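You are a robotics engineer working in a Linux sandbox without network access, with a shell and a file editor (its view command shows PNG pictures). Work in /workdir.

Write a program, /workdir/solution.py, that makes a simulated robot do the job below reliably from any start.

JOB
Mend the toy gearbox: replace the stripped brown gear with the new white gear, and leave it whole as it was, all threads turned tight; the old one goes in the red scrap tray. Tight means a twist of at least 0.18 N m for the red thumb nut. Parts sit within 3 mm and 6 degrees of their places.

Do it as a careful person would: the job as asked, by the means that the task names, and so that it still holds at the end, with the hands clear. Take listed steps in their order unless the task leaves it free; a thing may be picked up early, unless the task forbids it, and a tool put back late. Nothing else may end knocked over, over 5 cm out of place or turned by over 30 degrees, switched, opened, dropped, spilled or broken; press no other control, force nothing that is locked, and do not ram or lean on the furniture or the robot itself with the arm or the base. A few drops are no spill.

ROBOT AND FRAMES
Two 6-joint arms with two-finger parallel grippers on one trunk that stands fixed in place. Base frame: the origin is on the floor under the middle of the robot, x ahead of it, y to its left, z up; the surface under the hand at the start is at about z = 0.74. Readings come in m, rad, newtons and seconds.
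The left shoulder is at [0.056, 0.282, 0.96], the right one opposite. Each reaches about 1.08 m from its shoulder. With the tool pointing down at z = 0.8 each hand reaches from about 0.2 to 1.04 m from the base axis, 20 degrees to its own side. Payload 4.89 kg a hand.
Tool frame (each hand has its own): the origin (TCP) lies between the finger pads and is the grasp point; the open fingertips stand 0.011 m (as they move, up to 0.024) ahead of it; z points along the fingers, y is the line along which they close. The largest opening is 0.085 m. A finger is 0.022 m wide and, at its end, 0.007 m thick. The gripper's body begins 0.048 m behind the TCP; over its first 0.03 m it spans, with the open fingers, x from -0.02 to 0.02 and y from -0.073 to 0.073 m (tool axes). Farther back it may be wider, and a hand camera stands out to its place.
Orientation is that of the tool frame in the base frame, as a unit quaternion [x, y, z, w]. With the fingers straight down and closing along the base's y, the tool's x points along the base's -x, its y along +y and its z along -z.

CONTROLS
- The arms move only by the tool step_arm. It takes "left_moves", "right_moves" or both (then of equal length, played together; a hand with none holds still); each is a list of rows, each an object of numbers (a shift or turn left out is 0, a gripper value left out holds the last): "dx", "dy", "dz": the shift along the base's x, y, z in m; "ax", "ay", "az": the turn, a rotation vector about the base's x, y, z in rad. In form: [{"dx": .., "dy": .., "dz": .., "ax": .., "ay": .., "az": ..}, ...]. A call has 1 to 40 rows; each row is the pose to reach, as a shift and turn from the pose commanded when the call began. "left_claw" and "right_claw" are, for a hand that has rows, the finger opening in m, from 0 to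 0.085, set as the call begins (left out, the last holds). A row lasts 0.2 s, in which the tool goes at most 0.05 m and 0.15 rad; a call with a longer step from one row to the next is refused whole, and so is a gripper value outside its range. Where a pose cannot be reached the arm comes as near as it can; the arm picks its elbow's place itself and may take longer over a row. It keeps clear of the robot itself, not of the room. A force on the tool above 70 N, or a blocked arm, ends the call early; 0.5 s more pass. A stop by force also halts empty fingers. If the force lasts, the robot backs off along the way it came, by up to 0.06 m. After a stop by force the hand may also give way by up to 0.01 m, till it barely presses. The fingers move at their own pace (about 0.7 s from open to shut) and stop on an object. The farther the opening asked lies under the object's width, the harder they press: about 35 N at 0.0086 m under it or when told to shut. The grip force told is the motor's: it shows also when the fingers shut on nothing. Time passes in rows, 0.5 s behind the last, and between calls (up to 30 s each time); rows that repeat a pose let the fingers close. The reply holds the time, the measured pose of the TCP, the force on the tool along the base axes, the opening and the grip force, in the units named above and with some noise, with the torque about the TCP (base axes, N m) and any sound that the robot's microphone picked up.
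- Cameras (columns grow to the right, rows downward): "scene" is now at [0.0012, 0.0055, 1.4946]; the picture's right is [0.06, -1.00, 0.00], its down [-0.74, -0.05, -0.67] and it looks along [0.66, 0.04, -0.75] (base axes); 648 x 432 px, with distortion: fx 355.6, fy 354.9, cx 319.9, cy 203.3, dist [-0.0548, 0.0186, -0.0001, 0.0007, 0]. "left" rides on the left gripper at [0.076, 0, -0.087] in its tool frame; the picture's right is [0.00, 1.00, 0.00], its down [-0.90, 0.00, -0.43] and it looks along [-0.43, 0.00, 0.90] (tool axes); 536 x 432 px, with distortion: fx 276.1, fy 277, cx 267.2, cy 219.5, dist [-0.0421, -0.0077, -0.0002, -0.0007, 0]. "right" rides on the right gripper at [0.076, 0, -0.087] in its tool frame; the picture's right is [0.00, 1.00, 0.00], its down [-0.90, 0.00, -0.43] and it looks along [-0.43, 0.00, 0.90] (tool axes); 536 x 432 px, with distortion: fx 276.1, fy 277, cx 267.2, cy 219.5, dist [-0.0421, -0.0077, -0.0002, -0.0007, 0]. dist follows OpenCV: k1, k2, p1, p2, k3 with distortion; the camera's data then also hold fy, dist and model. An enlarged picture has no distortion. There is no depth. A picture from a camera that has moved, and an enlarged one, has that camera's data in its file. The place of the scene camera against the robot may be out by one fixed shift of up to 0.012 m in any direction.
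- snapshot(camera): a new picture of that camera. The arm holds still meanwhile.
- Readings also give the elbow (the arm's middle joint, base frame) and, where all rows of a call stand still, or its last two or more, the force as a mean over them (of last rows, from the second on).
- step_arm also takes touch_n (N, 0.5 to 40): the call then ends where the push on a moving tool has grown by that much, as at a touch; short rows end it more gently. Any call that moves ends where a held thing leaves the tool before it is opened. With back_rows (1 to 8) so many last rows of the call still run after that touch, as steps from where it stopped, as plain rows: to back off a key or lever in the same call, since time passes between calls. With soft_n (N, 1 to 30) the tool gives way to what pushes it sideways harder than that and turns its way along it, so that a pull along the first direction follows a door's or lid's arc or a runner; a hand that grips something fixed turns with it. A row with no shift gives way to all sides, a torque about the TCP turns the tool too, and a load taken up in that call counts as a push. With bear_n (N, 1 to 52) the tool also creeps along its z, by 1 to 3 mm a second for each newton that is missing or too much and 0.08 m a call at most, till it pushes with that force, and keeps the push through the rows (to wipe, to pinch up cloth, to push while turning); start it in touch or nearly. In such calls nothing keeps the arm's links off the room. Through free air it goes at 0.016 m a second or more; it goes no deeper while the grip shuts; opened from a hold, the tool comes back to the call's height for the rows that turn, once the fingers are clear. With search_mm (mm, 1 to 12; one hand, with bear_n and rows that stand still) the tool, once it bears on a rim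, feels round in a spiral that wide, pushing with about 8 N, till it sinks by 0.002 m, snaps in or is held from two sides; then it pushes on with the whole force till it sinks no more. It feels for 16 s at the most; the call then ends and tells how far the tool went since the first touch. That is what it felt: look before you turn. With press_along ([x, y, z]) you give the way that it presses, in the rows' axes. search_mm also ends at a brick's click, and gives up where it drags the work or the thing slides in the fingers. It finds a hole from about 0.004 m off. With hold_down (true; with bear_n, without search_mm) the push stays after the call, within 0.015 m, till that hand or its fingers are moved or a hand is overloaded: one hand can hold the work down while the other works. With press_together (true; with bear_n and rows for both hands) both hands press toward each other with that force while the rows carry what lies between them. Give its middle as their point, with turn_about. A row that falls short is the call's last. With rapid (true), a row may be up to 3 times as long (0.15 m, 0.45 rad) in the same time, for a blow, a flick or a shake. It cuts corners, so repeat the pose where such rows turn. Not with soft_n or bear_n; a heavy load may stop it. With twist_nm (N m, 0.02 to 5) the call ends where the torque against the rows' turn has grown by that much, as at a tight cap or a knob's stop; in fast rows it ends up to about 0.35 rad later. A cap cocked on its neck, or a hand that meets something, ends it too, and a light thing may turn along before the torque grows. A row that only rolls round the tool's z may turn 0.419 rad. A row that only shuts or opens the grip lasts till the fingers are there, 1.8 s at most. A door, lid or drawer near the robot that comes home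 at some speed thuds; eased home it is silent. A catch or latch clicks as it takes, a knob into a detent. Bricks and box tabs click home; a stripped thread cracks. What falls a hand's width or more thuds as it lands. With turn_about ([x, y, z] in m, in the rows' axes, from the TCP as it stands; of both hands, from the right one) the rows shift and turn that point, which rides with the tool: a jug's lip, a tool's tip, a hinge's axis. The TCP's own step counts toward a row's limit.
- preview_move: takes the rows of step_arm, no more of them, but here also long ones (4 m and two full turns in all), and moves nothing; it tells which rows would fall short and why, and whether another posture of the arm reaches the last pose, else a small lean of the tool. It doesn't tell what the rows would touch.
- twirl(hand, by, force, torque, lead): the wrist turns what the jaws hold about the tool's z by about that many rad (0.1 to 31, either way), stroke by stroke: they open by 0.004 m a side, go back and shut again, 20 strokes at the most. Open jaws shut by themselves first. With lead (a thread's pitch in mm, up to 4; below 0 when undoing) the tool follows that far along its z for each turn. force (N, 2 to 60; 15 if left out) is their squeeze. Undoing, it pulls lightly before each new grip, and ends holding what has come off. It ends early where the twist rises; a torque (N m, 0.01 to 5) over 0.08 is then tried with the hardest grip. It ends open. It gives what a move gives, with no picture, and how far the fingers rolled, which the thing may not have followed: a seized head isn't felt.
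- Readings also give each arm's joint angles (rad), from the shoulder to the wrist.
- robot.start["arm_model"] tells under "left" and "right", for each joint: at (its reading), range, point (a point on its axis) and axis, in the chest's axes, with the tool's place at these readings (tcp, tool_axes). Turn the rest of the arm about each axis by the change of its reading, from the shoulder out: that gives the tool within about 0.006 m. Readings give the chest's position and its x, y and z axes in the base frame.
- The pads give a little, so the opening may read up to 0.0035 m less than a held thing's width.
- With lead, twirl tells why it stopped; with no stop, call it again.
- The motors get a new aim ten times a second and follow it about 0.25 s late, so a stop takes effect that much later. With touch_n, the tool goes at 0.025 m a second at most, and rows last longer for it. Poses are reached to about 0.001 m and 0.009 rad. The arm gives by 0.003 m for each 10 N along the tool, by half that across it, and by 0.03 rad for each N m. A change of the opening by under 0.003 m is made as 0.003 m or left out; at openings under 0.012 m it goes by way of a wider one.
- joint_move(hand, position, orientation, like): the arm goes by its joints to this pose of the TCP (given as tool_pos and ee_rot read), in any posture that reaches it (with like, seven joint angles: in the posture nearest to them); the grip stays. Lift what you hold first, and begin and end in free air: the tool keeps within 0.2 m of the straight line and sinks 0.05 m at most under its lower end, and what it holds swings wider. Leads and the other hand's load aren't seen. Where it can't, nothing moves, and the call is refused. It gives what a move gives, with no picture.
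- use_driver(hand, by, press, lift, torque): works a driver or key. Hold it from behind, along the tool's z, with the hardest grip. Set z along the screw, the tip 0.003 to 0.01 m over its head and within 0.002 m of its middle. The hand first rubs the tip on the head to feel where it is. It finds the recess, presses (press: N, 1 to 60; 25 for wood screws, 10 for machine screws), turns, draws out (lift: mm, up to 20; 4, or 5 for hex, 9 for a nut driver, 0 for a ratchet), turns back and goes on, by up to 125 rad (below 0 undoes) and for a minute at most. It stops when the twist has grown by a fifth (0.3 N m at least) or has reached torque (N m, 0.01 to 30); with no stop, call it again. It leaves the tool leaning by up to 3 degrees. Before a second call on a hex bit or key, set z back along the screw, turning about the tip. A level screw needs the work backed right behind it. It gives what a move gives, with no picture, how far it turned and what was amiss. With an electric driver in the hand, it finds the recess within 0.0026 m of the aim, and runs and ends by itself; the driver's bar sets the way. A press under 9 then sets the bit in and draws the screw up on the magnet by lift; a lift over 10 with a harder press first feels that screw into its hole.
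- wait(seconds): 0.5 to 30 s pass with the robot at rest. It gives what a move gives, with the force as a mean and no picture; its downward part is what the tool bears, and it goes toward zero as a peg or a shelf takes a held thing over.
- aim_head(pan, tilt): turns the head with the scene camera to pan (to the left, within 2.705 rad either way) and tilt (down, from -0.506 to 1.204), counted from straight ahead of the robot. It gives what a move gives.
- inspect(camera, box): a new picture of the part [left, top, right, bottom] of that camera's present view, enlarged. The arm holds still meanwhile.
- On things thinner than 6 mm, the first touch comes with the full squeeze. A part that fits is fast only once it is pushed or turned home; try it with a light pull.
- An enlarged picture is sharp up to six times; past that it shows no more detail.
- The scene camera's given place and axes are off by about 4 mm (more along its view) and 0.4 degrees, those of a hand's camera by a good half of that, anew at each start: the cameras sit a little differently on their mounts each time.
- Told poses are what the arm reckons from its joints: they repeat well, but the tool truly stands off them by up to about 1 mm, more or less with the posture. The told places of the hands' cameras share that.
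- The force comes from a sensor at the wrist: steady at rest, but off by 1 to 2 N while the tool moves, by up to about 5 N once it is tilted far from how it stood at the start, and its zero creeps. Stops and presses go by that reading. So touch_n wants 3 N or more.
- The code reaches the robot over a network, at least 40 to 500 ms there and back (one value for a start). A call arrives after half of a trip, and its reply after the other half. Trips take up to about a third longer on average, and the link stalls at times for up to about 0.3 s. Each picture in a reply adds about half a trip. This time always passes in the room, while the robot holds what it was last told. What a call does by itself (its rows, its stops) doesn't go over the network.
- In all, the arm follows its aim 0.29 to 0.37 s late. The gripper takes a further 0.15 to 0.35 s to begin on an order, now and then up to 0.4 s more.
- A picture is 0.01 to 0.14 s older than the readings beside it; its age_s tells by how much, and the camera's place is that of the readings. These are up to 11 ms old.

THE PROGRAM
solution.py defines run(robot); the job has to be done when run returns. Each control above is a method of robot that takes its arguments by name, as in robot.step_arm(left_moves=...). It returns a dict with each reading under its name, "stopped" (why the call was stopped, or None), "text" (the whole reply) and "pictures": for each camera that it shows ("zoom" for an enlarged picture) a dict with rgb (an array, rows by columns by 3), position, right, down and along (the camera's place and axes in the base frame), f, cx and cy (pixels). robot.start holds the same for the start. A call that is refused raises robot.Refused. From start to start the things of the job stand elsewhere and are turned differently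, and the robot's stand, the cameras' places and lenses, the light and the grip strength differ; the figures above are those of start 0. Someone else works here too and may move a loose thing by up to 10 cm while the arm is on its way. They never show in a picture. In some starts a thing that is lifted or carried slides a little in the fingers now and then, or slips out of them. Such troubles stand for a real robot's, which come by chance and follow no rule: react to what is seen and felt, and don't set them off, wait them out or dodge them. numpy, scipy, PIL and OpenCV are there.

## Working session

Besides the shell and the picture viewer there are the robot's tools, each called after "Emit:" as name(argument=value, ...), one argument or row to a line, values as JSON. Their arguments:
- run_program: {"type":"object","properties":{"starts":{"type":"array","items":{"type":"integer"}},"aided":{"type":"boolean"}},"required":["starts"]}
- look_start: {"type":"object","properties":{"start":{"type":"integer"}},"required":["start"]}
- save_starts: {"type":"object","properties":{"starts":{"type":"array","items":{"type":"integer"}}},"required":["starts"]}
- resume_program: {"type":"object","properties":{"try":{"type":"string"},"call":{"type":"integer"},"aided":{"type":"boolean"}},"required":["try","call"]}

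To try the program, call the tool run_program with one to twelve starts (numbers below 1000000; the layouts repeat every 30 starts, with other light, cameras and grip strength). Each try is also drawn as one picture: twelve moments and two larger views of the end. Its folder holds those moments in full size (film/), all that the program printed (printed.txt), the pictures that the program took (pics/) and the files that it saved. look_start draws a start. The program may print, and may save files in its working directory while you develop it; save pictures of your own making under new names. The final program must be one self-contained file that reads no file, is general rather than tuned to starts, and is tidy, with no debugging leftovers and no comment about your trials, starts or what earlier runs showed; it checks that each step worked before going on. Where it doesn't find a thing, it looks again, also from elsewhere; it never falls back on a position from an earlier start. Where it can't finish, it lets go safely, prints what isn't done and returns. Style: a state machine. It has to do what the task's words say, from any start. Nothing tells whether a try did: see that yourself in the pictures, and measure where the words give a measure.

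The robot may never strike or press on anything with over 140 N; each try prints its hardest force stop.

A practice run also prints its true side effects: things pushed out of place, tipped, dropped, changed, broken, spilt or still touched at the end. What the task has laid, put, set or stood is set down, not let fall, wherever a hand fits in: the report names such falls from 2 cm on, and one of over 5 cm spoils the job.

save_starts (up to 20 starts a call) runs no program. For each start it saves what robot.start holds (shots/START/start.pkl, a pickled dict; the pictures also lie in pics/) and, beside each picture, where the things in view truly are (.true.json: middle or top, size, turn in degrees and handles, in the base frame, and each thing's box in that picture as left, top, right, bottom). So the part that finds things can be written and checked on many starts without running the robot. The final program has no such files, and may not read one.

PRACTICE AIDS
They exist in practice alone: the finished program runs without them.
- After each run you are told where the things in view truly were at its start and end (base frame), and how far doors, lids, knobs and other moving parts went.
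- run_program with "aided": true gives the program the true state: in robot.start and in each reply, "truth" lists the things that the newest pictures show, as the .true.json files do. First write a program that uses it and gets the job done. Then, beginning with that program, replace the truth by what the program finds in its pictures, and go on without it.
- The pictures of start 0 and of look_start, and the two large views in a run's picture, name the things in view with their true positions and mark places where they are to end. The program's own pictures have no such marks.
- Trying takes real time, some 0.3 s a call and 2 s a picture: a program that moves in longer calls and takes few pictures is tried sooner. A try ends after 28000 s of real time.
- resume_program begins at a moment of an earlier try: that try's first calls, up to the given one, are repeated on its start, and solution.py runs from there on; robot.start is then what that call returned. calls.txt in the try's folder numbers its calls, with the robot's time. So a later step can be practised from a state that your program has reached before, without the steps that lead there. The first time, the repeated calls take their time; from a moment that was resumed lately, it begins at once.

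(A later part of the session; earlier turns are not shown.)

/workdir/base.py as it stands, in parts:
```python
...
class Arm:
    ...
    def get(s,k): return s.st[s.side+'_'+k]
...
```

```bash
cd /workdir; for s in 2 8 9 11 14 25; do echo == $s; grep -B5 -A1 '^FAIL' runs/016_start$s/log.txt | cut -c1-260 | sed 's/stopped in row/sir/'| grep -v '^STATE fail'; done; echo; for s in 3 4 6 7 19 28; do echo == $s; grep '^HAND' runs/016_start$s/log.txt | awk '{printf "%s %s ",$2,$(NF-11>2?4:3); for(i=3;i<=NF;i++) if($i ~ /\[/){for(j=i;j<=NF;j++) printf "%s ",$j; break}; print ""}' | awk '$0 !~ /tilt [01] /' | head -12; done
```

```text
== 2
   twirl {'by': -15, 'force': 15, 'lead': -1.0} 248.3 [ 0.7716  0.0211  0.8425  2.9512  0.0054 -0.0065] it has come off its thread and is still held -9.425 0.0259 39.2
HAND off nut [ 0.3  0.2 28.5] tilt 2 yaw -11.0 w 0.0259
   t 250.8 aim [0.7716 0.0211 0.8625 2.9512] err [0.3 0.  0.5 0.  0.  0. ] F [0.3, -0.2, -0.6] w 0.0259 38.3  
HAND lift nut [-0.   0.3 29. ] tilt 2 yaw -11.0 w 0.0259
   t 251.6 aim [ 0.6572 -0.0529  0.865  -0.9807] err [114.8  73.6  -0.1 225.3   0.3  -0.3] F [0.1, 0.2, 0.1] w 0.0 31.2 sir 2 (right hand): the held thing left the tool; the commanded pose is now the 
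FAIL Fail('move')
== 8
STATE close stripped brown gear gearbox [0.772, -0.08, 0.776] t0 y-90.0 | thumb [0.641, -0.164, 0.747] t0 y90.0 | clear [0.689, -0.144, 0.745] t0 y-90.0 | blue [0.632, -0.099, 0.756] t0 y-90.0 | brown [0.772, -0.047, 0.763] t0 y-90.0 | white [0.676, -0.313, 0.
   t 342.6 aim [ 0.772  -0.047   0.7853 -1.5708] err [-0.1 -0.1  0.3  0.2 -0.2 -0. ] F [-0.3, 0.0, -0.4] w 0.032 0.0  
   t 344.2 aim [ 0.772  -0.047   0.7853 -1.5708] err [-0.2 -0.1  0.4  0.2 -0.2 -0. ] F [-0.3, 0.1, -0.3] w 0.016 41.3  
HAND grip stripped brown gear [ 0.2  0.2 22.7] tilt 0 yaw -90.0 w 0.016
   t 348.1 aim [ 0.772  -0.047   0.8203 -1.5708] err [ 0.  -0.2 -1.3  0.2 -0.2 -0. ] F [-0.2, 0.1, -1.0] w 0.0 33.7 sir 13 (right hand): the held thing left the tool; the commanded pose is now th 
FAIL Fail('move')
== 9
   t 262.0 aim [ 0.722  -0.13    0.8118 -1.5708] err [ 0.1  0.4 -0.7  0.4 -0.2 -0.2] F [-0.2, 0.7, 0.6] w 0.0218 40.6  
HAND grip clear bridge [-0.3 -0.2 20.1] tilt 0 yaw -90.0 w 0.0218
   t 264.3 aim [ 0.722  -0.13    0.8318 -1.5708] err [ 0.   0.5  0.2  0.4 -0.2 -0.2] F [-0.1, 0.2, -1.1] w 0.0218 40.3  
HAND lift clear bridge [-0.4 -0.1 20. ] tilt 0 yaw -90.0 w 0.0218
   t 265.8 aim [ 0.638  -0.018   0.865  -1.5708] err [ 56.9 -76.1   0.    0.4  -0.2  -0.2] F [0.2, 0.4, 0.2] w 0.0 31.7 sir 5 (right hand): the held thing left the tool; the commanded pose is now the 
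FAIL Fail('move')
== 11
   t 270.5 aim [ 0.753  -0.2057  0.865  -1.1392] err [ 0.1  0.1  0.2  0.   0.1 -0.2] F [0.3, 0.6, -0.4] w 0.026 40.1  
   t 273.5 aim [ 0.74   -0.214   0.865  -1.5708] err [ 0.3 -0.2  0.4  0.2  0.1 -0.1] F [0.2, 0.5, -0.3] w 0.026 39.7  
   t 274.9 aim [ 0.74   -0.214   0.8263 -1.5708] err [ 0.2 -0.   0.4  0.2  0.1 -0.1] F [0.5, -0.2, -0.4] w 0.026 39.7  
HAND carried red thumb nut [-0.  -0.2 28.7] tilt 1 yaw 89.0 w 0.026
   t 276.9 aim [ 0.74   -0.214   0.7783 -1.5708] err [ 0.3 -0.2 10.7  0.2  0.2  0. ] F [0.3, 0.0, 0.2] w 0.0 31.7 sir 4 (right hand): the held thing left the tool; the commanded pose is now the 
FAIL Fail('move')
== 14
HAND grip blue gear [-0.1 -0.3 30.2] tilt 0 yaw -90.0 w 0.0178
   t 303.6 aim [ 0.722  -0.129   0.8333 -1.5708] err [-0.1  0.1  0.2  0.3  0.1 -0.2] F [0.7, 0.9, 0.1] w 0.0178 35.7  
HAND lift blue gear [-0.1 -0.  29.5] tilt 0 yaw -90.0 w 0.0178
   t 306.5 aim [ 0.582  -0.15    0.865  -1.5708] err [ 0.3 -0.2 -0.1  0.3  0.1 -0.2] F [0.6, -0.2, -0.3] w 0.0178 36.0  
   t 307.7 aim [ 0.582  -0.15    0.8463 -1.5708] err [-0.3  0.1  0.   0.3  0.1 -0.2] F [0.4, 0.0, 1.3] w 0.0 26.0 sir 1 (right hand): the held thing left the tool; the commanded pose is now the 
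FAIL Fail('move')
== 25
   t 195.2 aim [ 0.7716 -0.1301  0.8577 -0.4599] err [-0.7  0.2 -0.4  0.   0.   0. ] F [0.0, 0.0, 0.1] w 0.0 28.4  
HAND lift nut [-1.3 -0.3 50.3] tilt 0 yaw -140.0 w 0.0
   t 198.9 aim [ 0.704  -0.278   0.865  -1.5708] err [-0.7 -0.  -0.2 -0.   0.  -0.3] F [-0.4, -0.1, -0.8] w 0.0 29.0  
   t 200.1 aim [ 0.704  -0.278   0.8263 -1.5708] err [-0.3  0.1 -0.5 -0.   0.  -0.2] F [-0.8, 0.1, -0.5] w 0.0 29.0  
HAND carried red thumb nut [147.9  68.2  19. ] tilt 0 yaw -140.0 w 0.0
FAIL Fail('lost')

== 3
== 4
carried thumb [-0.2 0.4 24.9] tilt 2 yaw 90.0 w 0.0259 
== 6
== 7
== 19
carried brown [-1. 0.4 22.3] tilt 7 yaw 40.0 w 0.016 
== 28
```

```bash
cd /workdir; grep -h -E "twirl|HAND off" runs/016_start25/log.txt runs/016_start11/log.txt runs/016_start9/log.txt | cut -c1-200; grep -A12 "HAND off" runs/016_start9/log.txt | cut -c1-170; cat > moved.py <<'E'
import pickle,sys,numpy as np
for d in sys.argv[1:]:
    M=pickle.load(open(d+'/meta.pkl','rb')); prev={}; out=[]
    for m in M:
        for n in ('red thumb nut','clear bridge','blue gear','stripped brown gear','new white gear','red scrap tray'):
            t=m['truth'].get(n)
            if not t: continue
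            c=np.array(t['centre'])
            if n in prev and np.linalg.norm(c-prev[n])>0.004 and n not in m['tag'] and 'nut' not in m['tag']: out.append('%s: %s %s->%s'%(m['tag'],n,prev[n],c))
            prev[n]=c
    H={}
    for m in M:
        w=m['tag'].split(' ',1)
        if w[0] in('grip','lift','over','above','carried') and w[1] in m['truth']:
            from scipy.spatial.transform import Rotation as Rot
            q=m['q'];R=Rot.from_rotvec([q[4],q[5],0])*Rot.from_rotvec([0,0,q[3]])*Rot.from_quat([0,1,0,0])
            h=R.inv().apply(np.array(m['truth'][w[1]]['centre'])-q[:3])*1e3
            if w[0]=='grip':H[w[1]]=h
            elif w[1] in H and np.linalg.norm(h-H[w[1]])>1.6: out.append('SLIDE %s %s -> %s tilt %s'%(m['tag'],H[w[1]].round(1),h.round(1),m['truth'][w[1]]['tilt']))
    print(d,*out,sep='\n    ')
E
python3 moved.py runs/014_start* runs/016_start*
```

```text
   twirl {'by': -15, 'force': 15, 'lead': -1.0} 121.1 [ 0.772  -0.1309  0.8298  0.8513  0.0127  0.0058] None -14.992 0.0388 0.2
   twirl {'by': -15, 'force': 15, 'lead': -1.0} 192.6 [ 0.7716 -0.1301  0.8377 -0.4599  0.0141 -0.0012] the grip shut on nothing -9.023 0.0 29.0
HAND off nut [-0.5 -0.1 30.7] tilt 0 yaw -140.0 w 0.0
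   twirl {'by': -15, 'force': 15, 'lead': -1.0} 131.7 [ 0.8724 -0.1299  0.8269  0.8557  0.006  -0.0083] None -14.992 0.0389 0.0
   twirl {'by': -15, 'force': 15, 'lead': -1.0} 204.4 [ 0.8711 -0.131   0.8353  2.7797 -0.0014 -0.0079] None -14.486 0.0389 0.2
   twirl {'by': -15, 'force': 15, 'lead': -1.0} 257.7 [ 0.8707 -0.1303  0.8425  2.7754 -0.0079  0.0015] it has come off its thread and is still held -9.425 0.026 39.5
HAND off nut [ 0.5  0.3 28.5] tilt 1 yaw -22.0 w 0.026
   twirl {'by': -15, 'force': 15, 'lead': -1.0} 117.1 [ 0.7228 -0.1297  0.8261  0.8602 -0.0067 -0.0141] None -14.992 0.0386 0.0
   twirl {'by': -15, 'force': 15, 'lead': -1.0} 188.2 [ 0.7227 -0.1306  0.8307  2.7797 -0.0016 -0.02  ] None -14.486 0.0386 0.0
   twirl {'by': -15, 'force': 15, 'lead': -1.0} 235.0 [ 0.7219 -0.131   0.8398  2.7817 -0.0052 -0.0173] it has come off its thread and is still held -9.425 0.0261 40.7
HAND off nut [-0.4 -0.  25.8] tilt 1 yaw -20.0 w 0.0261
HAND off nut [-0.4 -0.  25.8] tilt 1 yaw -20.0 w 0.0261
   t 237.3 aim [ 0.7219 -0.131   0.8598  2.7817] err [ 0.   0.4 -0.4  0.   0.   0. ] F [0.2, 0.2, -0.3] w 0.0261 40.7  
HAND lift nut [-0.2  0.4 25.4] tilt 1 yaw -20.0 w 0.0261
   t 246.1 aim [ 0.6618 -0.2611  0.865  -1.0714] err [-0.2  0.1 -0.4  0.  -0.1 -0.1] F [0.0, 0.5, -0.5] w 0.0254 41.2  
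   t 248.9 aim [ 0.654  -0.278   0.865  -1.5708] err [ 0.3 -0.  -0.4  0.4 -0.2 -0.2] F [0.4, 0.6, 0.0] w 0.0254 40.5  
   t 249.9 aim [ 0.654  -0.278   0.8263 -1.5708] err [-0.7  0.2  0.1  0.4 -0.2 -0.2] F [-0.1, 0.2, 0.0] w 0.0254 40.7  
HAND carried red thumb nut [-0.1 -0.4 26.4] tilt 0 yaw 106.0 w 0.0254
   t 251.7 aim [ 0.654  -0.278   0.7783 -1.5708] err [-0.1 -0.   0.1  0.4 -0.2 -0.2] F [0.2, 0.3, 0.1] w 0.0254 41.0  
   t 253.0 aim [ 0.654  -0.278   0.7583 -1.5708] err [ 0.1 -0.  14.7  0.4 -0.2 -0.2] F [0.5, 0.0, 0.4] w 0.0254 40.7 stopped in row 4 (right hand): the force on the tool 
   t 254.2 aim [ 0.654  -0.278   0.773  -1.5708] err [ 0.1 -0.  -0.1  0.4 -0.2 -0.2] F [0.3, 0.1, 0.0] w 0.0421 0.0  
   t 255.3 aim [ 0.654  -0.278   0.818  -1.5708] err [-0.4 -0.2 -0.   0.4 -0.2 -0.2] F [0.1, 0.5, -0.9] w 0.0421 0.0  
STATE laid red thumb nut gearbox [0.722, -0.131, 0.776] t0 y-90.0 | thumb [0.654, -0.278, 0.747] t0 y106.0 | clear [0.722, -0.13, 0.791] t0 y-90.0 | blue [0.722, -0.131, 
   t 257.8 aim [ 0.722  -0.13    0.865  -1.5708] err [-0.6  0.1 -0.7  0.4 -0.2 -0.2] F [0.0, -0.3, -0.3] w 0.0378 0.0  
runs/014_start1
    tray2: stripped brown gear [ 0.721 -0.096  0.797]->[0.708 0.065 0.877]
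    end: red thumb nut [ 0.721 -0.129  0.809]->[ 0.722 -0.13   0.803]
runs/014_start5
    tray2: stripped brown gear [0.872 0.003 0.798]->[ 0.876 -0.039  0.878]
    end: red thumb nut [ 0.873 -0.029  0.809]->[ 0.872 -0.029  0.803]
    SLIDE carried stripped brown gear [ 0.  -1.  22.2] -> [ 1.9 -0.4 22.7] tilt 24
runs/016_start11
    fail: red thumb nut [ 0.74  -0.214  0.798]->[ 0.8   -0.207  0.747]
runs/016_start14
    fail: blue gear [ 0.722 -0.129  0.804]->[ 0.582 -0.15   0.756]
runs/016_start19
    tray2: stripped brown gear [0.872 0.003 0.798]->[0.754 0.151 0.878]
    end: red thumb nut [ 0.872 -0.03   0.809]->[ 0.872 -0.03   0.803]
runs/016_start2
    fail: red thumb nut [0.772 0.021 0.834]->[0.776 0.036 0.809]
runs/016_start25
runs/016_start28
    tray2: stripped brown gear [0.672 0.003 0.798]->[0.552 0.141 0.878]
    end: red thumb nut [ 0.672 -0.03   0.809]->[ 0.672 -0.03   0.803]
runs/016_start3
    tray2: stripped brown gear [ 0.722 -0.096  0.798]->[0.604 0.02  0.878]
    end: red thumb nut [ 0.722 -0.129  0.809]->[ 0.722 -0.13   0.803]
    SLIDE over clear bridge [ 0.2  0.  20.7] -> [-0.4 -0.1 23. ] tilt 0
    SLIDE above clear bridge [ 0.2  0.  20.7] -> [-0.2 -0.2 23.9] tilt 0
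runs/016_start4
    tray2: stripped brown gear [ 0.672 -0.096  0.799]->[ 0.537 -0.009  0.878]
    end: red thumb nut [ 0.672 -0.13   0.809]->[ 0.672 -0.13   0.803]
runs/016_start6
    tray2: stripped brown gear [ 0.721 -0.096  0.798]->[ 0.603 -0.013  0.878]
    end: red thumb nut [ 0.721 -0.13   0.809]->[ 0.722 -0.129  0.803]
    SLIDE lift blue gear [ 20.8 -46.8  29.9] -> [ 20.7 -46.8  49.6] tilt 0
runs/016_start7
    tray2: stripped brown gear [ 0.821 -0.096  0.797]->[ 0.704 -0.023  0.877]
    end: red thumb nut [ 0.821 -0.129  0.809]->[ 0.822 -0.13   0.803]
runs/016_start8
runs/016_start9
    fail: clear bridge [ 0.722 -0.13   0.812]->[ 0.722 -0.13   0.791]
```

```bash
cd /workdir; ls; cat aided.py
```

```text
aided.py
base.py
mont.py
moved.py
my
pics
runs
shots
solution.py
start0
tab.py
x1.py
x2.py
x3.py
x4.py
x5.py
x6.py
x7.py
x8.py
x9.py
xlib.py
import numpy as np, json
from scipy.spatial.transform import Rotation as Rot
from scipy import ndimage
np.set_printoptions(precision=4,suppress=True,linewidth=160)
DOWN=Rot.from_quat([0,1,0,0]); PI=np.pi
LOG=open('log.txt','w')
def log(*a): print(*a,file=LOG,flush=True)
def pose(p,yaw=0.,lean=(0,0)): return np.array([p[0],p[1],p[2],yaw,lean[0],lean[1]],float)
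def rot(q): return Rot.from_rotvec([q[4],q[5],0])*Rot.from_rotvec([0,0,q[3]])*DOWN
def up(q,dz): return q+np.array([0,0,dz,0,0,0])
class Fail(Exception): pass
class Arm:
    def __init__(s,robot,side,st):
        s.robot=robot;s.side=side;s.st=st;s.sg=1 if side=='left' else -1;s.aim=s.now()
    def get(s,k): return s.st[s.side+'_'+k]
    def now(s):
        R=Rot.from_quat(s.get('ee_rot'));z=R.apply([0,0,1]);ax=np.cross([0,0,-1],z);n=np.linalg.norm(ax)
        lean=ax*(np.arctan2(n,-z[2])/n if n>1e-9 else 0)
        yaw=(Rot.from_rotvec(-lean)*R*DOWN.inv()).as_rotvec()[2]
        j=s.get('joint angles');ref=s.sg*(j[6]-j[0])
        return pose(s.get('tool_pos'),ref+(yaw-ref+PI)%(2*PI)-PI,lean)
    def slack(s,q):
        z=rot(q).apply([0,0,1]);w=q[:3]-0.242*z-[0.06,0.42*s.sg,0.96]
        r=np.hypot(*w[:2]);a=np.arctan2(w[1],w[0])+s.sg*np.arcsin(min(1,0.134/r))
        u=np.array([np.cos(a),np.sin(a),0]);n=np.array([-u[1],u[0],0]);e=np.cross(z,n);e/=np.linalg.norm(e)
        w=w-0.1*e
        return 0.8173-np.hypot(w@u,w[2])
    def play(s,qs,claw=None,**o):
        while qs:
            part,qs=qs[:40],qs[40:]
            R0=rot(s.aim).inv()
            rows=[dict(zip(['dx','dy','dz','ax','ay','az'],map(float,np.r_[q[:3]-s.aim[:3],(rot(q)*R0).as_rotvec()]))) for q in part]
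            k=dict(o);k[s.side+'_moves']=rows
            if claw is not None:k[s.side+'_claw']=claw;claw=None
            s.st=s.robot.step_arm(**k)
            extra=[l for l in s.st['text'].split('\n') if not l.startswith(('time','left_','right_','chest','head','left joints','right joints','stopped in row'))]
            log('   t',s.st['time'],'aim',part[-1][:4],'err',((s.now()-part[-1])*[1e3,1e3,1e3,57.3,57.3,57.3]).round(1),'F',s.get('contact_force'),'w',s.get('grip_width'),s.get('grasp_force'),(s.st['stopped'] or '')[:90],extra or '')
            if s.st['stopped']:
                a=s.aim;d=part[-1]-a;L=d[:3]@d[:3]
                s.aim=a+d*np.clip((s.now()-a)[:3]@d[:3]/L,0,1) if 'touch_n' in o and L>0 else s.now()
                return False
            s.aim=part[-1]
        return True
    def move(s,*way,claw=None,exact=False,pace=0.04):
        qs=[];a=s.aim;way=list(way)
        end=way[-1]
        if exact: way[-1]=up(end,0.003)
        for b in way:
            d=b-a;n=int(np.ceil(1.57*max(np.linalg.norm(d[:3])/pace,(abs(d[3])+np.linalg.norm(d[4:]))/0.14)))
            qs+=[a+d*(1-np.cos(PI*(i+1)/n))/2 for i in range(n)];a=b
        if exact or not qs: qs.append(end)
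        ok=s.play(qs,claw)
        if not ok or np.linalg.norm((s.now()-end)[:3])>0.004: raise Fail('move')
    def sink(s,z,force):
        d=s.aim[2]-z;n=max(1,int(d/0.0026))
        return not s.play([up(s.aim,-d*(i+1)/n) for i in range(n)],touch_n=force)
    def grip(s,w): s.play([s.aim],w); return s.get('grip_width')
    def twirl(s,**k):
        s.st=s.robot.twirl(hand=s.side,**k);s.aim=s.now()
        log('   twirl',k,s.st['time'],s.aim,s.st['stopped'],s.st.get('fingers rolled'),s.get('grip_width'),s.get('grasp_force'))
        return s.st['stopped']
    def within(s,q,m=0.004):
        q=q.copy();b=np.array([0.06,0.42*s.sg]);u=(q[:2]-b)/np.linalg.norm(q[:2]-b)
        while s.slack(q)<m:q[:2]-=u*0.004
        return q
    def leaned(s,q,m=0.01):
        q=q.copy();b=np.array([0.06,0.42*s.sg]);u=(q[:2]-b)/np.linalg.norm(q[:2]-b)
        if s.slack(up(q,.06))>=m: return q
        q[3]=np.arctan2(u[1],u[0])
        for t in np.arange(0,0.8,0.02):
            q[4:]=t*np.array([u[1],-u[0]])
            if s.slack(up(q,.06))>=m:break
        return q
def run(robot):
    T={};meta=[]
    def learn(r):
        for t in r.get('truth') or []:T[t['name']]=t
    def C(n): return np.array(T[n]['centre'])
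    learn(robot.start)
    g=C('gearbox case')
    side='right' if np.hypot(g[0]-.06,g[1]+.0335+.42)<np.hypot(g[0]-.06,g[1]-.42)+0.04 else 'left'
    o=Arm(robot,'left' if side=='right' else 'right',robot.start)
    o.move(pose([0.35,0.62*o.sg,1.08]))
    a=Arm(robot,side,o.st);last={}
    def shot(tag,pt=None,size=0.07):
        if pt is None: r=robot.snapshot(camera=side);pic=r['pictures'][side]
        else:
            q=a.now();R=rot(q);cam=q[:3]+R.apply([0.076,0,-0.087]);d=R.inv().apply(np.array(pt)-cam)
            zc=d@[-0.43,0,0.903];u=268+276*d[1]/zc;v=216+276*(d@[-0.903,0,-0.43])/zc;h=max(36,276*size/2/zc)
            box=[int(max(0,u-h*1.24)),int(max(0,v-h)),int(min(536,u+h*1.24)),int(min(432,v+h))]
            r=robot.inspect(camera=side,box=box);pic=r['pictures']['zoom']
        learn(r)
        meta.append(dict(tag=tag,pic=pic,q=a.now(),w=a.get('grip_width'),truth=dict(T),side=side,st={k:v for k,v in a.st.items() if k.startswith(side)}))
    def inhand(n,tag):
        q=a.now();shot(tag,q[:3]+rot(q).apply([0.004,0,0.02]),0.058) if 'bridge' not in n else shot(tag,q[:3]+rot(q).apply([0.035,0,0.02]),0.15)
        log('HAND',tag,(rot(q).inv().apply(C(n)-q[:3])*1e3).round(1),'tilt',T[n]['tilt'],'yaw',T[n]['yaw'],'w',a.get('grip_width'))
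    def state(tag):
        log('STATE',tag,' | '.join('%s %s t%s y%s'%(n.split()[-2],T[n]['centre'],T[n]['tilt'],T[n]['yaw']) for n in ('gearbox case',NUT,BR,BL,BN,WH,TR) if n in T))
    NUT,BR,BL,BN,WH,TR='red thumb nut','clear bridge','blue gear','stripped brown gear','new white gear','red scrap tray'
    Z=0.74;YW=-PI/2;SAFE=0.865
    try:
        a.move(a.within(pose([g[0],g[1],0.93])),claw=0.085);shot('first');state('first')
        for yaw,dx,dy,z in ((0,0,0,.87),(PI/2,0,0,.87),(PI/2,-.05,-.03,.85),(PI/2,0,0,.835),(0,0,0,.835),(0,-.03,-.06,.86),(YW,-.05,0.03,.87),(YW,0,0,.87),(YW,0,0,.835)):
            a.move(a.within(pose([g[0]+dx,g[1]+dy,z],yaw)),exact=True);shot('cal',[g[0],g[1],.81],0.04)
            if z==.87 and dx==0: shot('calwide')
        for dx,dy,yaw in ((-.03,0.14,0),(-.03,-.14,0),(-.11,0,0)):
            a.move(a.within(pose([g[0]+dx,g[1]+dy,1.0],yaw)));shot('map')
            if dy*(C(WH)[1]-g[1])>0: shot('whitefar',C(WH),0.07)
        state('map')
        xs=np.arange(-.2,.06,.004);ys=np.arange(-.32,.25,.004);X,Yy=np.meshgrid(xs+g[0],ys+g[1],indexing='ij')
        busy=(abs(X-g[0])<.05)&(abs(Yy-g[1])<.115);busy[[0,-1]]=True;busy[:,[0,-1]]=True
        busy|=np.hypot(X-C(WH)[0],Yy-C(WH)[1])<.025
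        if TR in T: busy|=np.hypot(X-C(TR)[0],Yy-C(TR)[1])<.062
        spot={}
        for n,half,cl in ((BR,.085,.035),(BL,0,.045),(NUT,0,.04)):
            D=ndimage.distance_transform_edt(~busy)*.004
            D=ndimage.minimum_filter1d(D,2*int(half/.004)+1,axis=1)
            cost=np.hypot(X-g[0]+.05,Yy-g[1]+.02*-a.sg)+10*np.maximum(0,cl-D)+3*np.maximum(0,np.hypot(X-.06,Yy-.42*a.sg)-.86)
            i=np.unravel_index(cost.argmin(),cost.shape);spot[n]=np.array([X[i],Yy[i]])
            busy|=np.hypot(X-X[i],np.maximum(0,abs(Yy-Yy[i])-half))<{BR:.012,BL:.025,NUT:.014}[n]
        log(spot)
        GR={NUT:(.026,.0025),BR:(.022,.002),BL:(.018,.0225),BN:(.016,.0095),WH:(.016,.0095)};H={NUT:.014,BR:.01,BL:.033,BN:.022,WH:.022}
        def over(xy,z=SAFE,yaw=YW,**k):
            q=a.within(pose([*xy[:2],z],yaw));a.move(a.within(up(a.aim,max(0,SAFE-a.aim[2])),0.002),q,**k)
        def take(n,far=True):
            for tries in range(3):
                if far:
                    over(C(n),.95,claw=.085);shot('find '+n);shot('findz '+n,C(n),.22 if n==BR else .07)
                c=C(n);foot=T[n]['foot_top_z'][0]
                for k in range(2):
                    c=C(n);q=a.leaned(pose([c[0],c[1],foot+GR[n][1]+.0238],YW if c[0]<g[0]+.05 else 0),0.001 if not far else .01)
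                    if not far:q=pose(q[:3],YW)
                    q[:3]+=rot(q).apply([0,0,-.02])-[0,0,.02]
                    over(c,yaw=q[3],claw=GR[n][0]+.016) if k==0 else None
                    a.move(up(q,.045),exact=True)
                    shot('close '+n,c,.16 if n==BR else .065);state('close '+n)
                    if np.linalg.norm(C(n)-c)<.003:break
                q[:2]+=C(n)[:2]-c[:2]
                a.move(q,exact=True,pace=.02);w=a.grip(0.0)
                inhand(n,'grip '+n)
                a.move(up(q,.035 if n in (BL,BN) and not far else .02),pace=.004)
                inhand(n,'lift '+n)
                if abs(w-GR[n][0])<.004:return
                far=True
            raise Fail('take')
        def lay(n,xy,floor=Z):
            q=a.leaned(pose([*xy,floor+GR[n][1]+.0238],YW))
            over(xy,yaw=q[3]);a.move(up(q,.06));inhand(n,'carried '+n)
            if a.get('grip_width')<.01: raise Fail('lost')
            a.move(up(q,.012),exact=True,pace=.02);a.sink(q[2]-.008,3.5);a.grip(GR[n][0]+.016)
            a.move(up(a.aim,.045));shot('laid '+n,C(n),.16 if n==BR else .065);state('laid '+n)
        def seat(n,off,tip,foot):
            over(g+[0,off,0],.86);inhand(n,'over '+n)
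            if a.get('grip_width')<.01: raise Fail('lost')
            d=C(n)-a.now()[:3];c=C('gearbox case')+[0,off,0];h=a.now()[2]-T[n]['foot_top_z'][0]
            a.move(pose([*(c-d)[:2],tip+h+.004],YW),exact=True,pace=.02);inhand(n,'above '+n)
            for k in range(6):
                a.sink(foot+h-.004,5+k)
                if a.now()[2]<foot+h+.0012:break
            inhand(n,'seated '+n);state('seated '+n)
        def lookcase(tag,off,z):
            over(g+[0,off,0],.86,claw=.085);a.move(pose([g[0],g[1]+off,.835],YW),exact=True);shot(tag,[g[0],g[1]+off,z],.04);shot(tag+'w',[g[0],g[1],.77],.11)
        over(g,claw=.04);c=C(NUT);a.move(pose([c[0],c[1],.8222],YW),exact=True)
        for k in range(6):
            if a.twirl(by=-15,force=15,lead=-1.0):break
        inhand(NUT,'off nut');a.move(up(a.aim,.02),pace=.004);inhand(NUT,'lift nut')
        lay(NUT,spot[NUT])
        for n in (BR,BL):
            take(n,False);lay(n,spot[n])
        over(C(TR) if TR in T else g,.95,claw=.085);shot('tray')
        take(BN,False);over(C(TR),.9);shot('tray2');lay(BN,C(TR)[:2],Z+.004)
        for n,off,tip,foot in ((WH,.0335,.777,.752),(BL,0,.807,.752),(BR,0,.807,.786),(NUT,0,.807,.8025)):
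            lookcase('post '+n,off,tip);take(n)
            if abs(a.aim[4:]).max()>0:
                q=a.aim.copy();xy=g[:2]+[-.1,-.12];over(xy,yaw=q[3]);a.move(pose([*xy,.79],q[3],q[4:]));a.sink(.76,3.5);a.grip(.032);a.move(up(a.aim,.05));take(n)
            seat(n,off,tip,foot)
            if n!=NUT: a.grip(GR[n][0]+.016);a.move(up(a.aim,.03),pace=.01)
        a.sink(a.aim[2]-.006,8)
        for k in range(4):
            if a.twirl(by=15,force=15,lead=1.0,torque=.26):break
        a.move(up(a.aim,.04));over(g,.9,claw=.085);shot('end');state('end')
    except (Fail,KeyError) as e:
        print('FAIL',repr(e));log('FAIL',repr(e));shot('fail');state('fail')
    import pickle;pickle.dump(meta,open('meta.pkl','wb'))
```

```bash
cd /workdir; ls runs runs/016_start3 runs/016_start3/* | head -80; cat tab.py mont.py; python3 tab.py; python3 -c "import cv2,scipy,numpy;print(cv2.__version__,scipy.__version__,numpy.__version__)"
```

```text
runs/016_start3/calls.txt
runs/016_start3/film.png
runs/016_start3/log.txt
runs/016_start3/meta.pkl
runs/016_start3/printed.txt
runs/016_start3/solution.py

runs:
002_start1
004_start0
005_start0
006_start0
007_start0
008_start0
009_start0
010_start0
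011_start0
012_start0
013_start0
014_start1
014_start5
015_start1
016_start11
016_start14
016_start19
016_start2
016_start25
016_start28
016_start3
016_start4
016_start6
016_start7
016_start8
016_start9

runs/016_start3:
calls.txt
film
film.png
log.txt
meta.pkl
pics
printed.txt
solution.py

runs/016_start3/film:
00_0s.png
01_11s.png
02_27s.png
03_44s.png
04_131s.png
05_254s.png
06_302s.png
07_336s.png
08_395s.png
09_440s.png
10_613s.png
11_660s.png

runs/016_start3/pics:
000_left.json
000_left.png
000_right.json
000_right.png
000_scene.json
000_scene.png
004_right.json
004_right.png
007_zoom.json
007_zoom.png
008_right.json
008_right.png
011_zoom.json
011_zoom.png
012_right.json
012_right.png
014_zoom.json
014_zoom.png
016_zoom.json
016_zoom.png
import json,pickle,glob
allnames={}
for s in range(30):
    T={}
    for c in ['scene','left','right']:
        for t in json.load(open(f'shots/{s}/pics/000_{c}.true.json'))['things']:
            T[t['name']]=t; allnames[t['name']]=t
    d=pickle.load(open(f'shots/{s}/start.pkl','rb'))
    def f(n):
        t=T.get(n)
        if not t: return '---'
        return '%.3f %.3f %.3f y%4.0f'%(*t['centre'],t['yaw'])
    print(s,'case',f('gearbox case'),'| brown',f('stripped brown gear'),'| white',f('new white gear'),'| tray',f('red scrap tray'),'| L',d['left_tool_pos'],'R',d['right_tool_pos'],d['head pan, tilt'])
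for n,t in allnames.items(): print(t)
import sys,numpy as np
from PIL import Image,ImageDraw
def mont(files,out,cols=3,scale=1.0):
    ims=[Image.open(f).convert('RGB') for f in files]
    ims=[i.resize((int(i.width*scale),int(i.height*scale)),Image.LANCZOS) for i in ims]
    w=max(i.width for i in ims);h=max(i.height for i in ims)
    M=Image.new('RGB',(w*cols,h*((len(ims)+cols-1)//cols)))
    for k,(i,f) in enumerate(zip(ims,files)):
        ImageDraw.Draw(i).text((3,3),'/'.join(f.split('/')[-3::2]),fill=(255,255,0))
        M.paste(i,(w*(k%cols),h*(k//cols)))
    M.save(out)
if __name__=='__main__':
    mont(sys.argv[4:],sys.argv[1],int(sys.argv[2]),float(sys.argv[3]))
0 case 0.722 0.020 0.776 y -90 | brown 0.722 0.053 0.763 y -90 | white 0.615 0.086 0.751 y 137 | tray 0.590 0.222 0.752 y -88 | L [0.5792, 0.2728, 1.0911] R [0.5308, -0.1825, 1.0359] [0.063, 0.843]
1 case 0.722 -0.130 0.776 y -90 | brown 0.722 -0.097 0.763 y -90 | white 0.852 -0.161 0.751 y  -9 | tray 0.708 0.065 0.752 y -80 | L [0.6326, 0.1936, 1.007] R [0.6471, -0.434, 1.0275] [-0.209, 0.6]
2 case 0.772 0.020 0.776 y -90 | brown 0.772 0.053 0.763 y -90 | white 0.727 -0.169 0.751 y-167 | tray 0.671 0.210 0.752 y -68 | L [0.6194, 0.2859, 1.0197] R [0.6562, -0.2843, 0.9883] [0.005, 0.805]
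3 case 0.722 -0.130 0.776 y -90 | brown 0.722 -0.096 0.763 y -90 | white 0.642 -0.178 0.751 y  13 | tray 0.604 0.020 0.752 y -87 | L [0.551, 0.1017, 0.9887] R [0.5487, -0.4125, 1.0119] [-0.133, 0.843]
4 case 0.672 -0.130 0.776 y -90 | brown 0.672 -0.096 0.763 y -90 | white 0.762 -0.187 0.751 y-118 | tray 0.537 -0.009 0.752 y -62 | L [0.5544, 0.0821, 1.0724] R [0.5553, -0.3408, 0.9982] [-0.023, 0.897]
5 case 0.872 -0.030 0.776 y -90 | brown 0.872 0.004 0.763 y -90 | white 0.806 -0.238 0.751 y-180 | tray --- | L [0.5127, 0.2263, 1.0416] R [0.6745, -0.3259, 1.0883] [-0.024, 0.717]
6 case 0.722 -0.130 0.776 y -90 | brown 0.722 -0.096 0.763 y -90 | white 0.813 -0.142 0.751 y  97 | tray 0.603 -0.013 0.752 y-119 | L [0.541, 0.1463, 1.0649] R [0.5528, -0.3544, 1.0273] [-0.084, 0.838]
7 case 0.822 -0.130 0.776 y -90 | brown 0.822 -0.096 0.763 y -90 | white 0.757 -0.325 0.751 y -96 | tray 0.704 -0.024 0.752 y-117 | L [0.538, 0.1576, 1.0414] R [0.5636, -0.3522, 1.0633] [-0.136, 0.794]
8 case 0.772 -0.080 0.776 y -90 | brown 0.772 -0.046 0.763 y -90 | white 0.676 -0.313 0.751 y-125 | tray 0.628 0.018 0.752 y -87 | L [0.5326, 0.1741, 1.0591] R [0.5274, -0.3392, 1.007] [-0.25, 0.843]
9 case 0.722 -0.130 0.776 y -90 | brown 0.722 -0.097 0.763 y -90 | white 0.727 0.041 0.751 y 163 | tray 0.601 -0.191 0.752 y  84 | L [0.6402, 0.0881, 0.9974] R [0.5992, -0.4443, 1.07] [-0.054, 0.831]
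10 case 0.772 -0.130 0.776 y -90 | brown 0.772 -0.096 0.763 y -90 | white 0.635 -0.227 0.751 y -58 | tray 0.629 -0.013 0.752 y -98 | L [0.5465, 0.1247, 1.0223] R [0.5455, -0.3448, 1.0013] [-0.29, 0.867]
11 case 0.872 -0.130 0.776 y -90 | brown 0.872 -0.097 0.763 y -90 | white 0.962 -0.179 0.751 y   9 | tray 0.770 0.069 0.752 y -81 | L [0.5457, 0.127, 1.0809] R [0.562, -0.2876, 1.0018] [0.045, 0.761]
12 case 0.672 -0.130 0.776 y -90 | brown 0.672 -0.096 0.763 y -90 | white 0.775 -0.194 0.751 y -62 | tray 0.643 0.055 0.752 y -94 | L [0.5326, 0.1752, 1.0209] R [0.6597, -0.355, 1.082] [-0.091, 0.831]
13 case 0.772 -0.130 0.776 y -90 | brown 0.772 -0.097 0.763 y -90 | white 0.693 -0.073 0.751 y 100 | tray 0.684 0.058 0.752 y -84 | L [0.6105, 0.15, 1.051] R [0.4966, -0.2596, 1.0566] [0.04, 0.831]
14 case 0.722 -0.130 0.776 y -90 | brown 0.722 -0.096 0.763 y -90 | white 0.829 0.029 0.751 y-180 | tray 0.655 0.043 0.752 y -66 | L [0.6626, 0.134, 1.0119] R [0.5656, -0.3868, 1.0635] [-0.119, 0.834]
15 case 0.672 -0.080 0.776 y -90 | brown 0.672 -0.047 0.763 y -90 | white 0.559 -0.302 0.751 y -16 | tray 0.569 0.110 0.752 y-103 | L [0.62, 0.1899, 1.0788] R [0.5182, -0.2133, 1.0465] [-0.204, 0.885]
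16 case 0.672 -0.130 0.776 y -90 | brown 0.672 -0.096 0.763 y -90 | white 0.654 -0.302 0.751 y 176 | tray 0.690 0.077 0.752 y -84 | L [0.5347, 0.1692, 1.0799] R [0.6226, -0.4482, 1.0529] [-0.195, 0.84]
17 case 0.822 -0.080 0.776 y -90 | brown 0.822 -0.046 0.763 y -90 | white 0.796 -0.262 0.751 y 102 | tray 0.711 0.058 0.752 y -90 | L [0.5691, 0.2388, 1.0392] R [0.5619, -0.3448, 1.0548] [-0.19, 0.75]
18 case 0.772 -0.080 0.776 y -90 | brown 0.772 -0.047 0.763 y -90 | white 0.699 -0.264 0.751 y  97 | tray 0.657 -0.005 0.752 y  61 | L [0.5393, 0.1516, 1.0729] R [0.568, -0.3742, 0.9886] [-0.103, 0.808]
19 case 0.872 -0.030 0.776 y -90 | brown 0.872 0.003 0.763 y -90 | white 0.713 -0.047 0.751 y-150 | tray 0.782 0.174 0.752 y -78 | L [0.6733, 0.2138, 1.0476] R [0.6313, -0.2432, 0.9904] [-0.049, 0.585]
20 case 0.672 -0.130 0.776 y -90 | brown 0.672 -0.097 0.763 y -90 | white 0.577 -0.295 0.751 y -10 | tray 0.530 0.068 0.752 y -90 | L [0.6525, 0.2282, 0.9901] R [0.6374, -0.4141, 1.0805] [-0.269, 0.787]
21 case 0.722 -0.130 0.776 y -90 | brown 0.722 -0.097 0.763 y -90 | white 0.635 -0.259 0.751 y 124 | tray 0.590 0.055 0.752 y-104 | L [0.6623, 0.2305, 1.0736] R [0.5619, -0.2803, 1.0645] [-0.148, 0.841]
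22 case 0.722 -0.030 0.776 y -90 | brown 0.722 0.003 0.763 y -90 | white 0.602 -0.060 0.751 y  54 | tray 0.602 0.061 0.752 y -88 | L [0.651, 0.2707, 1.0849] R [0.5647, -0.2178, 1.0405] [-0.276, 0.826]
23 case 0.772 -0.080 0.776 y -90 | brown 0.772 -0.047 0.763 y -90 | white 0.860 -0.134 0.751 y-173 | tray 0.641 0.061 0.752 y-106 | L [0.6067, 0.1839, 1.0059] R [0.5328, -0.2657, 0.9882] [-0.059, 0.805]
24 case 0.772 -0.030 0.776 y -90 | brown 0.772 0.003 0.763 y -90 | white 0.874 -0.133 0.751 y -53 | tray 0.623 0.100 0.752 y -87 | L [0.6856, 0.2984, 0.9829] R [0.6797, -0.2449, 1.0532] [-0.223, 0.721]
25 case 0.772 -0.130 0.776 y -90 | brown 0.772 -0.097 0.763 y -90 | white 0.881 0.007 0.751 y  46 | tray 0.641 -0.194 0.752 y  -2 | L [0.6535, 0.1866, 1.026] R [0.6618, -0.4087, 0.9958] [-0.398, 0.761]
26 case 0.722 -0.030 0.776 y -90 | brown 0.722 0.003 0.763 y -90 | white 0.704 -0.264 0.751 y 142 | tray 0.587 -0.040 0.752 y -90 | L [0.7223, 0.2955, 0.9881] R [0.6375, -0.2496, 0.9936] [-0.202, 0.859]
27 case 0.672 -0.180 0.776 y -90 | brown 0.672 -0.146 0.763 y -90 | white 0.650 -0.008 0.751 y -24 | tray 0.546 0.009 0.752 y-102 | L [0.5548, 0.0788, 1.0484] R [0.485, -0.3769, 1.0477] [-0.175, 0.869]
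28 case 0.672 -0.030 0.776 y -90 | brown 0.672 0.003 0.763 y -90 | white 0.515 -0.013 0.751 y  72 | tray 0.553 0.141 0.752 y -99 | L [0.6091, 0.247, 1.0001] R [0.6116, -0.2505, 1.0811] [-0.033, 0.881]
29 case 0.822 -0.180 0.776 y -90 | brown 0.822 -0.146 0.763 y -90 | white 0.728 -0.304 0.751 y -88 | tray 0.702 -0.080 0.752 y-121 | L [0.5923, 0.062, 0.9956] R [0.5243, -0.4036, 1.0119] [-0.162, 0.77]
{'name': 'gearbox case', 'centre': [0.822, -0.18, 0.776], 'size': [0.188, 0.056, 0.061], 'yaw': -90.0, 'tilt': 0, 'foot_top_z': [0.746, 0.807], 'box': [340, 312, 463, 352]}
{'name': 'new white gear', 'centre': [0.728, -0.304, 0.751], 'size': [0.042, 0.042, 0.022], 'yaw': -88.0, 'tilt': 0, 'foot_top_z': [0.74, 0.762], 'box': [317, 270, 345, 295]}
{'name': 'orange gear', 'centre': [0.822, -0.208, 0.759], 'size': [0.04, 0.04, 0.014], 'yaw': -90.0, 'tilt': 0, 'foot_top_z': [0.752, 0.766], 'box': [369, 324, 379, 340]}
{'name': 'green gear', 'centre': [0.822, -0.241, 0.762], 'size': [0.025, 0.025, 0.02], 'yaw': -90.0, 'tilt': 0, 'foot_top_z': [0.752, 0.772], 'box': [355, 323, 371, 341]}
{'name': 'blue gear', 'centre': [0.822, -0.18, 0.768], 'size': [0.05, 0.05, 0.033], 'yaw': -90.0, 'tilt': 0, 'foot_top_z': [0.752, 0.785]}
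{'name': 'clear bridge', 'centre': [0.822, -0.18, 0.791], 'size': [0.188, 0.022, 0.01], 'yaw': -90.0, 'tilt': 0, 'foot_top_z': [0.786, 0.796], 'box': [348, 340, 386, 355]}
{'name': 'red thumb nut', 'centre': [0.822, -0.18, 0.803], 'size': [0.026, 0.026, 0.014], 'yaw': -90.0, 'tilt': 0, 'foot_top_z': [0.796, 0.81]}
{'name': 'stripped brown gear', 'centre': [0.822, -0.146, 0.763], 'size': [0.042, 0.042, 0.022], 'yaw': -90.0, 'tilt': 0, 'foot_top_z': [0.752, 0.774]}
{'name': 'scrap tray', 'top': [0.702, -0.08, 0.744], 'size': [0.094, 0.079], 'yaw': -121.0}
{'name': 'red lamp lens', 'centre': [0.687, -0.555, 0.747], 'size': [0.012, 0.012, 0.014], 'yaw': -90.0, 'tilt': 0, 'foot_top_z': [0.74, 0.753], 'box': [164, 256, 174, 266]}
{'name': 'red scrap tray', 'centre': [0.702, -0.08, 0.752], 'size': [0.1, 0.085, 0.024], 'yaw': -121.0, 'tilt': 0, 'foot_top_z': [0.74, 0.764], 'box': [432, 235, 518, 306]}
{'name': 'green power button', 'centre': [0.687, -0.61, 0.752], 'size': [0.012, 0.012, 0.025], 'yaw': -90.0, 'tilt': 0, 'foot_top_z': [0.74, 0.765], 'box': [124, 256, 139, 271]}
{'name': 'circuit board', 'centre': [0.802, -0.545, 0.748], 'size': [0.128, 0.046, 0.016], 'yaw': 0.0, 'tilt': 0, 'foot_top_z': [0.74, 0.756], 'box': [169, 286, 204, 347]}
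{'name': 'handset case', 'centre': [0.597, -0.58, 0.748], 'size': [0.14, 0.058, 0.016], 'yaw': -90.0, 'tilt': 0, 'foot_top_z': [0.74, 0.756], 'box': [-21, 100, 57, 155]}
{'name': 'handset cover', 'centre': [0.827, -0.58, 0.76], 'size': [0.14, 0.058, 0.04], 'yaw': -90.0, 'tilt': 0, 'foot_top_z': [0.74, 0.78], 'box': [-9, 264, 103, 311]}
{'name': 'gearbox leaflet', 'centre': [0.891, -0.103, 0.873], 'size': [0.42, 0.193, 0.265], 'yaw': -73.0, 'tilt': 0, 'foot_top_z': [0.74, 1.005], 'box': [224, 220, 540, 457]}
4.12.0 1.16.1 2.3.5
```

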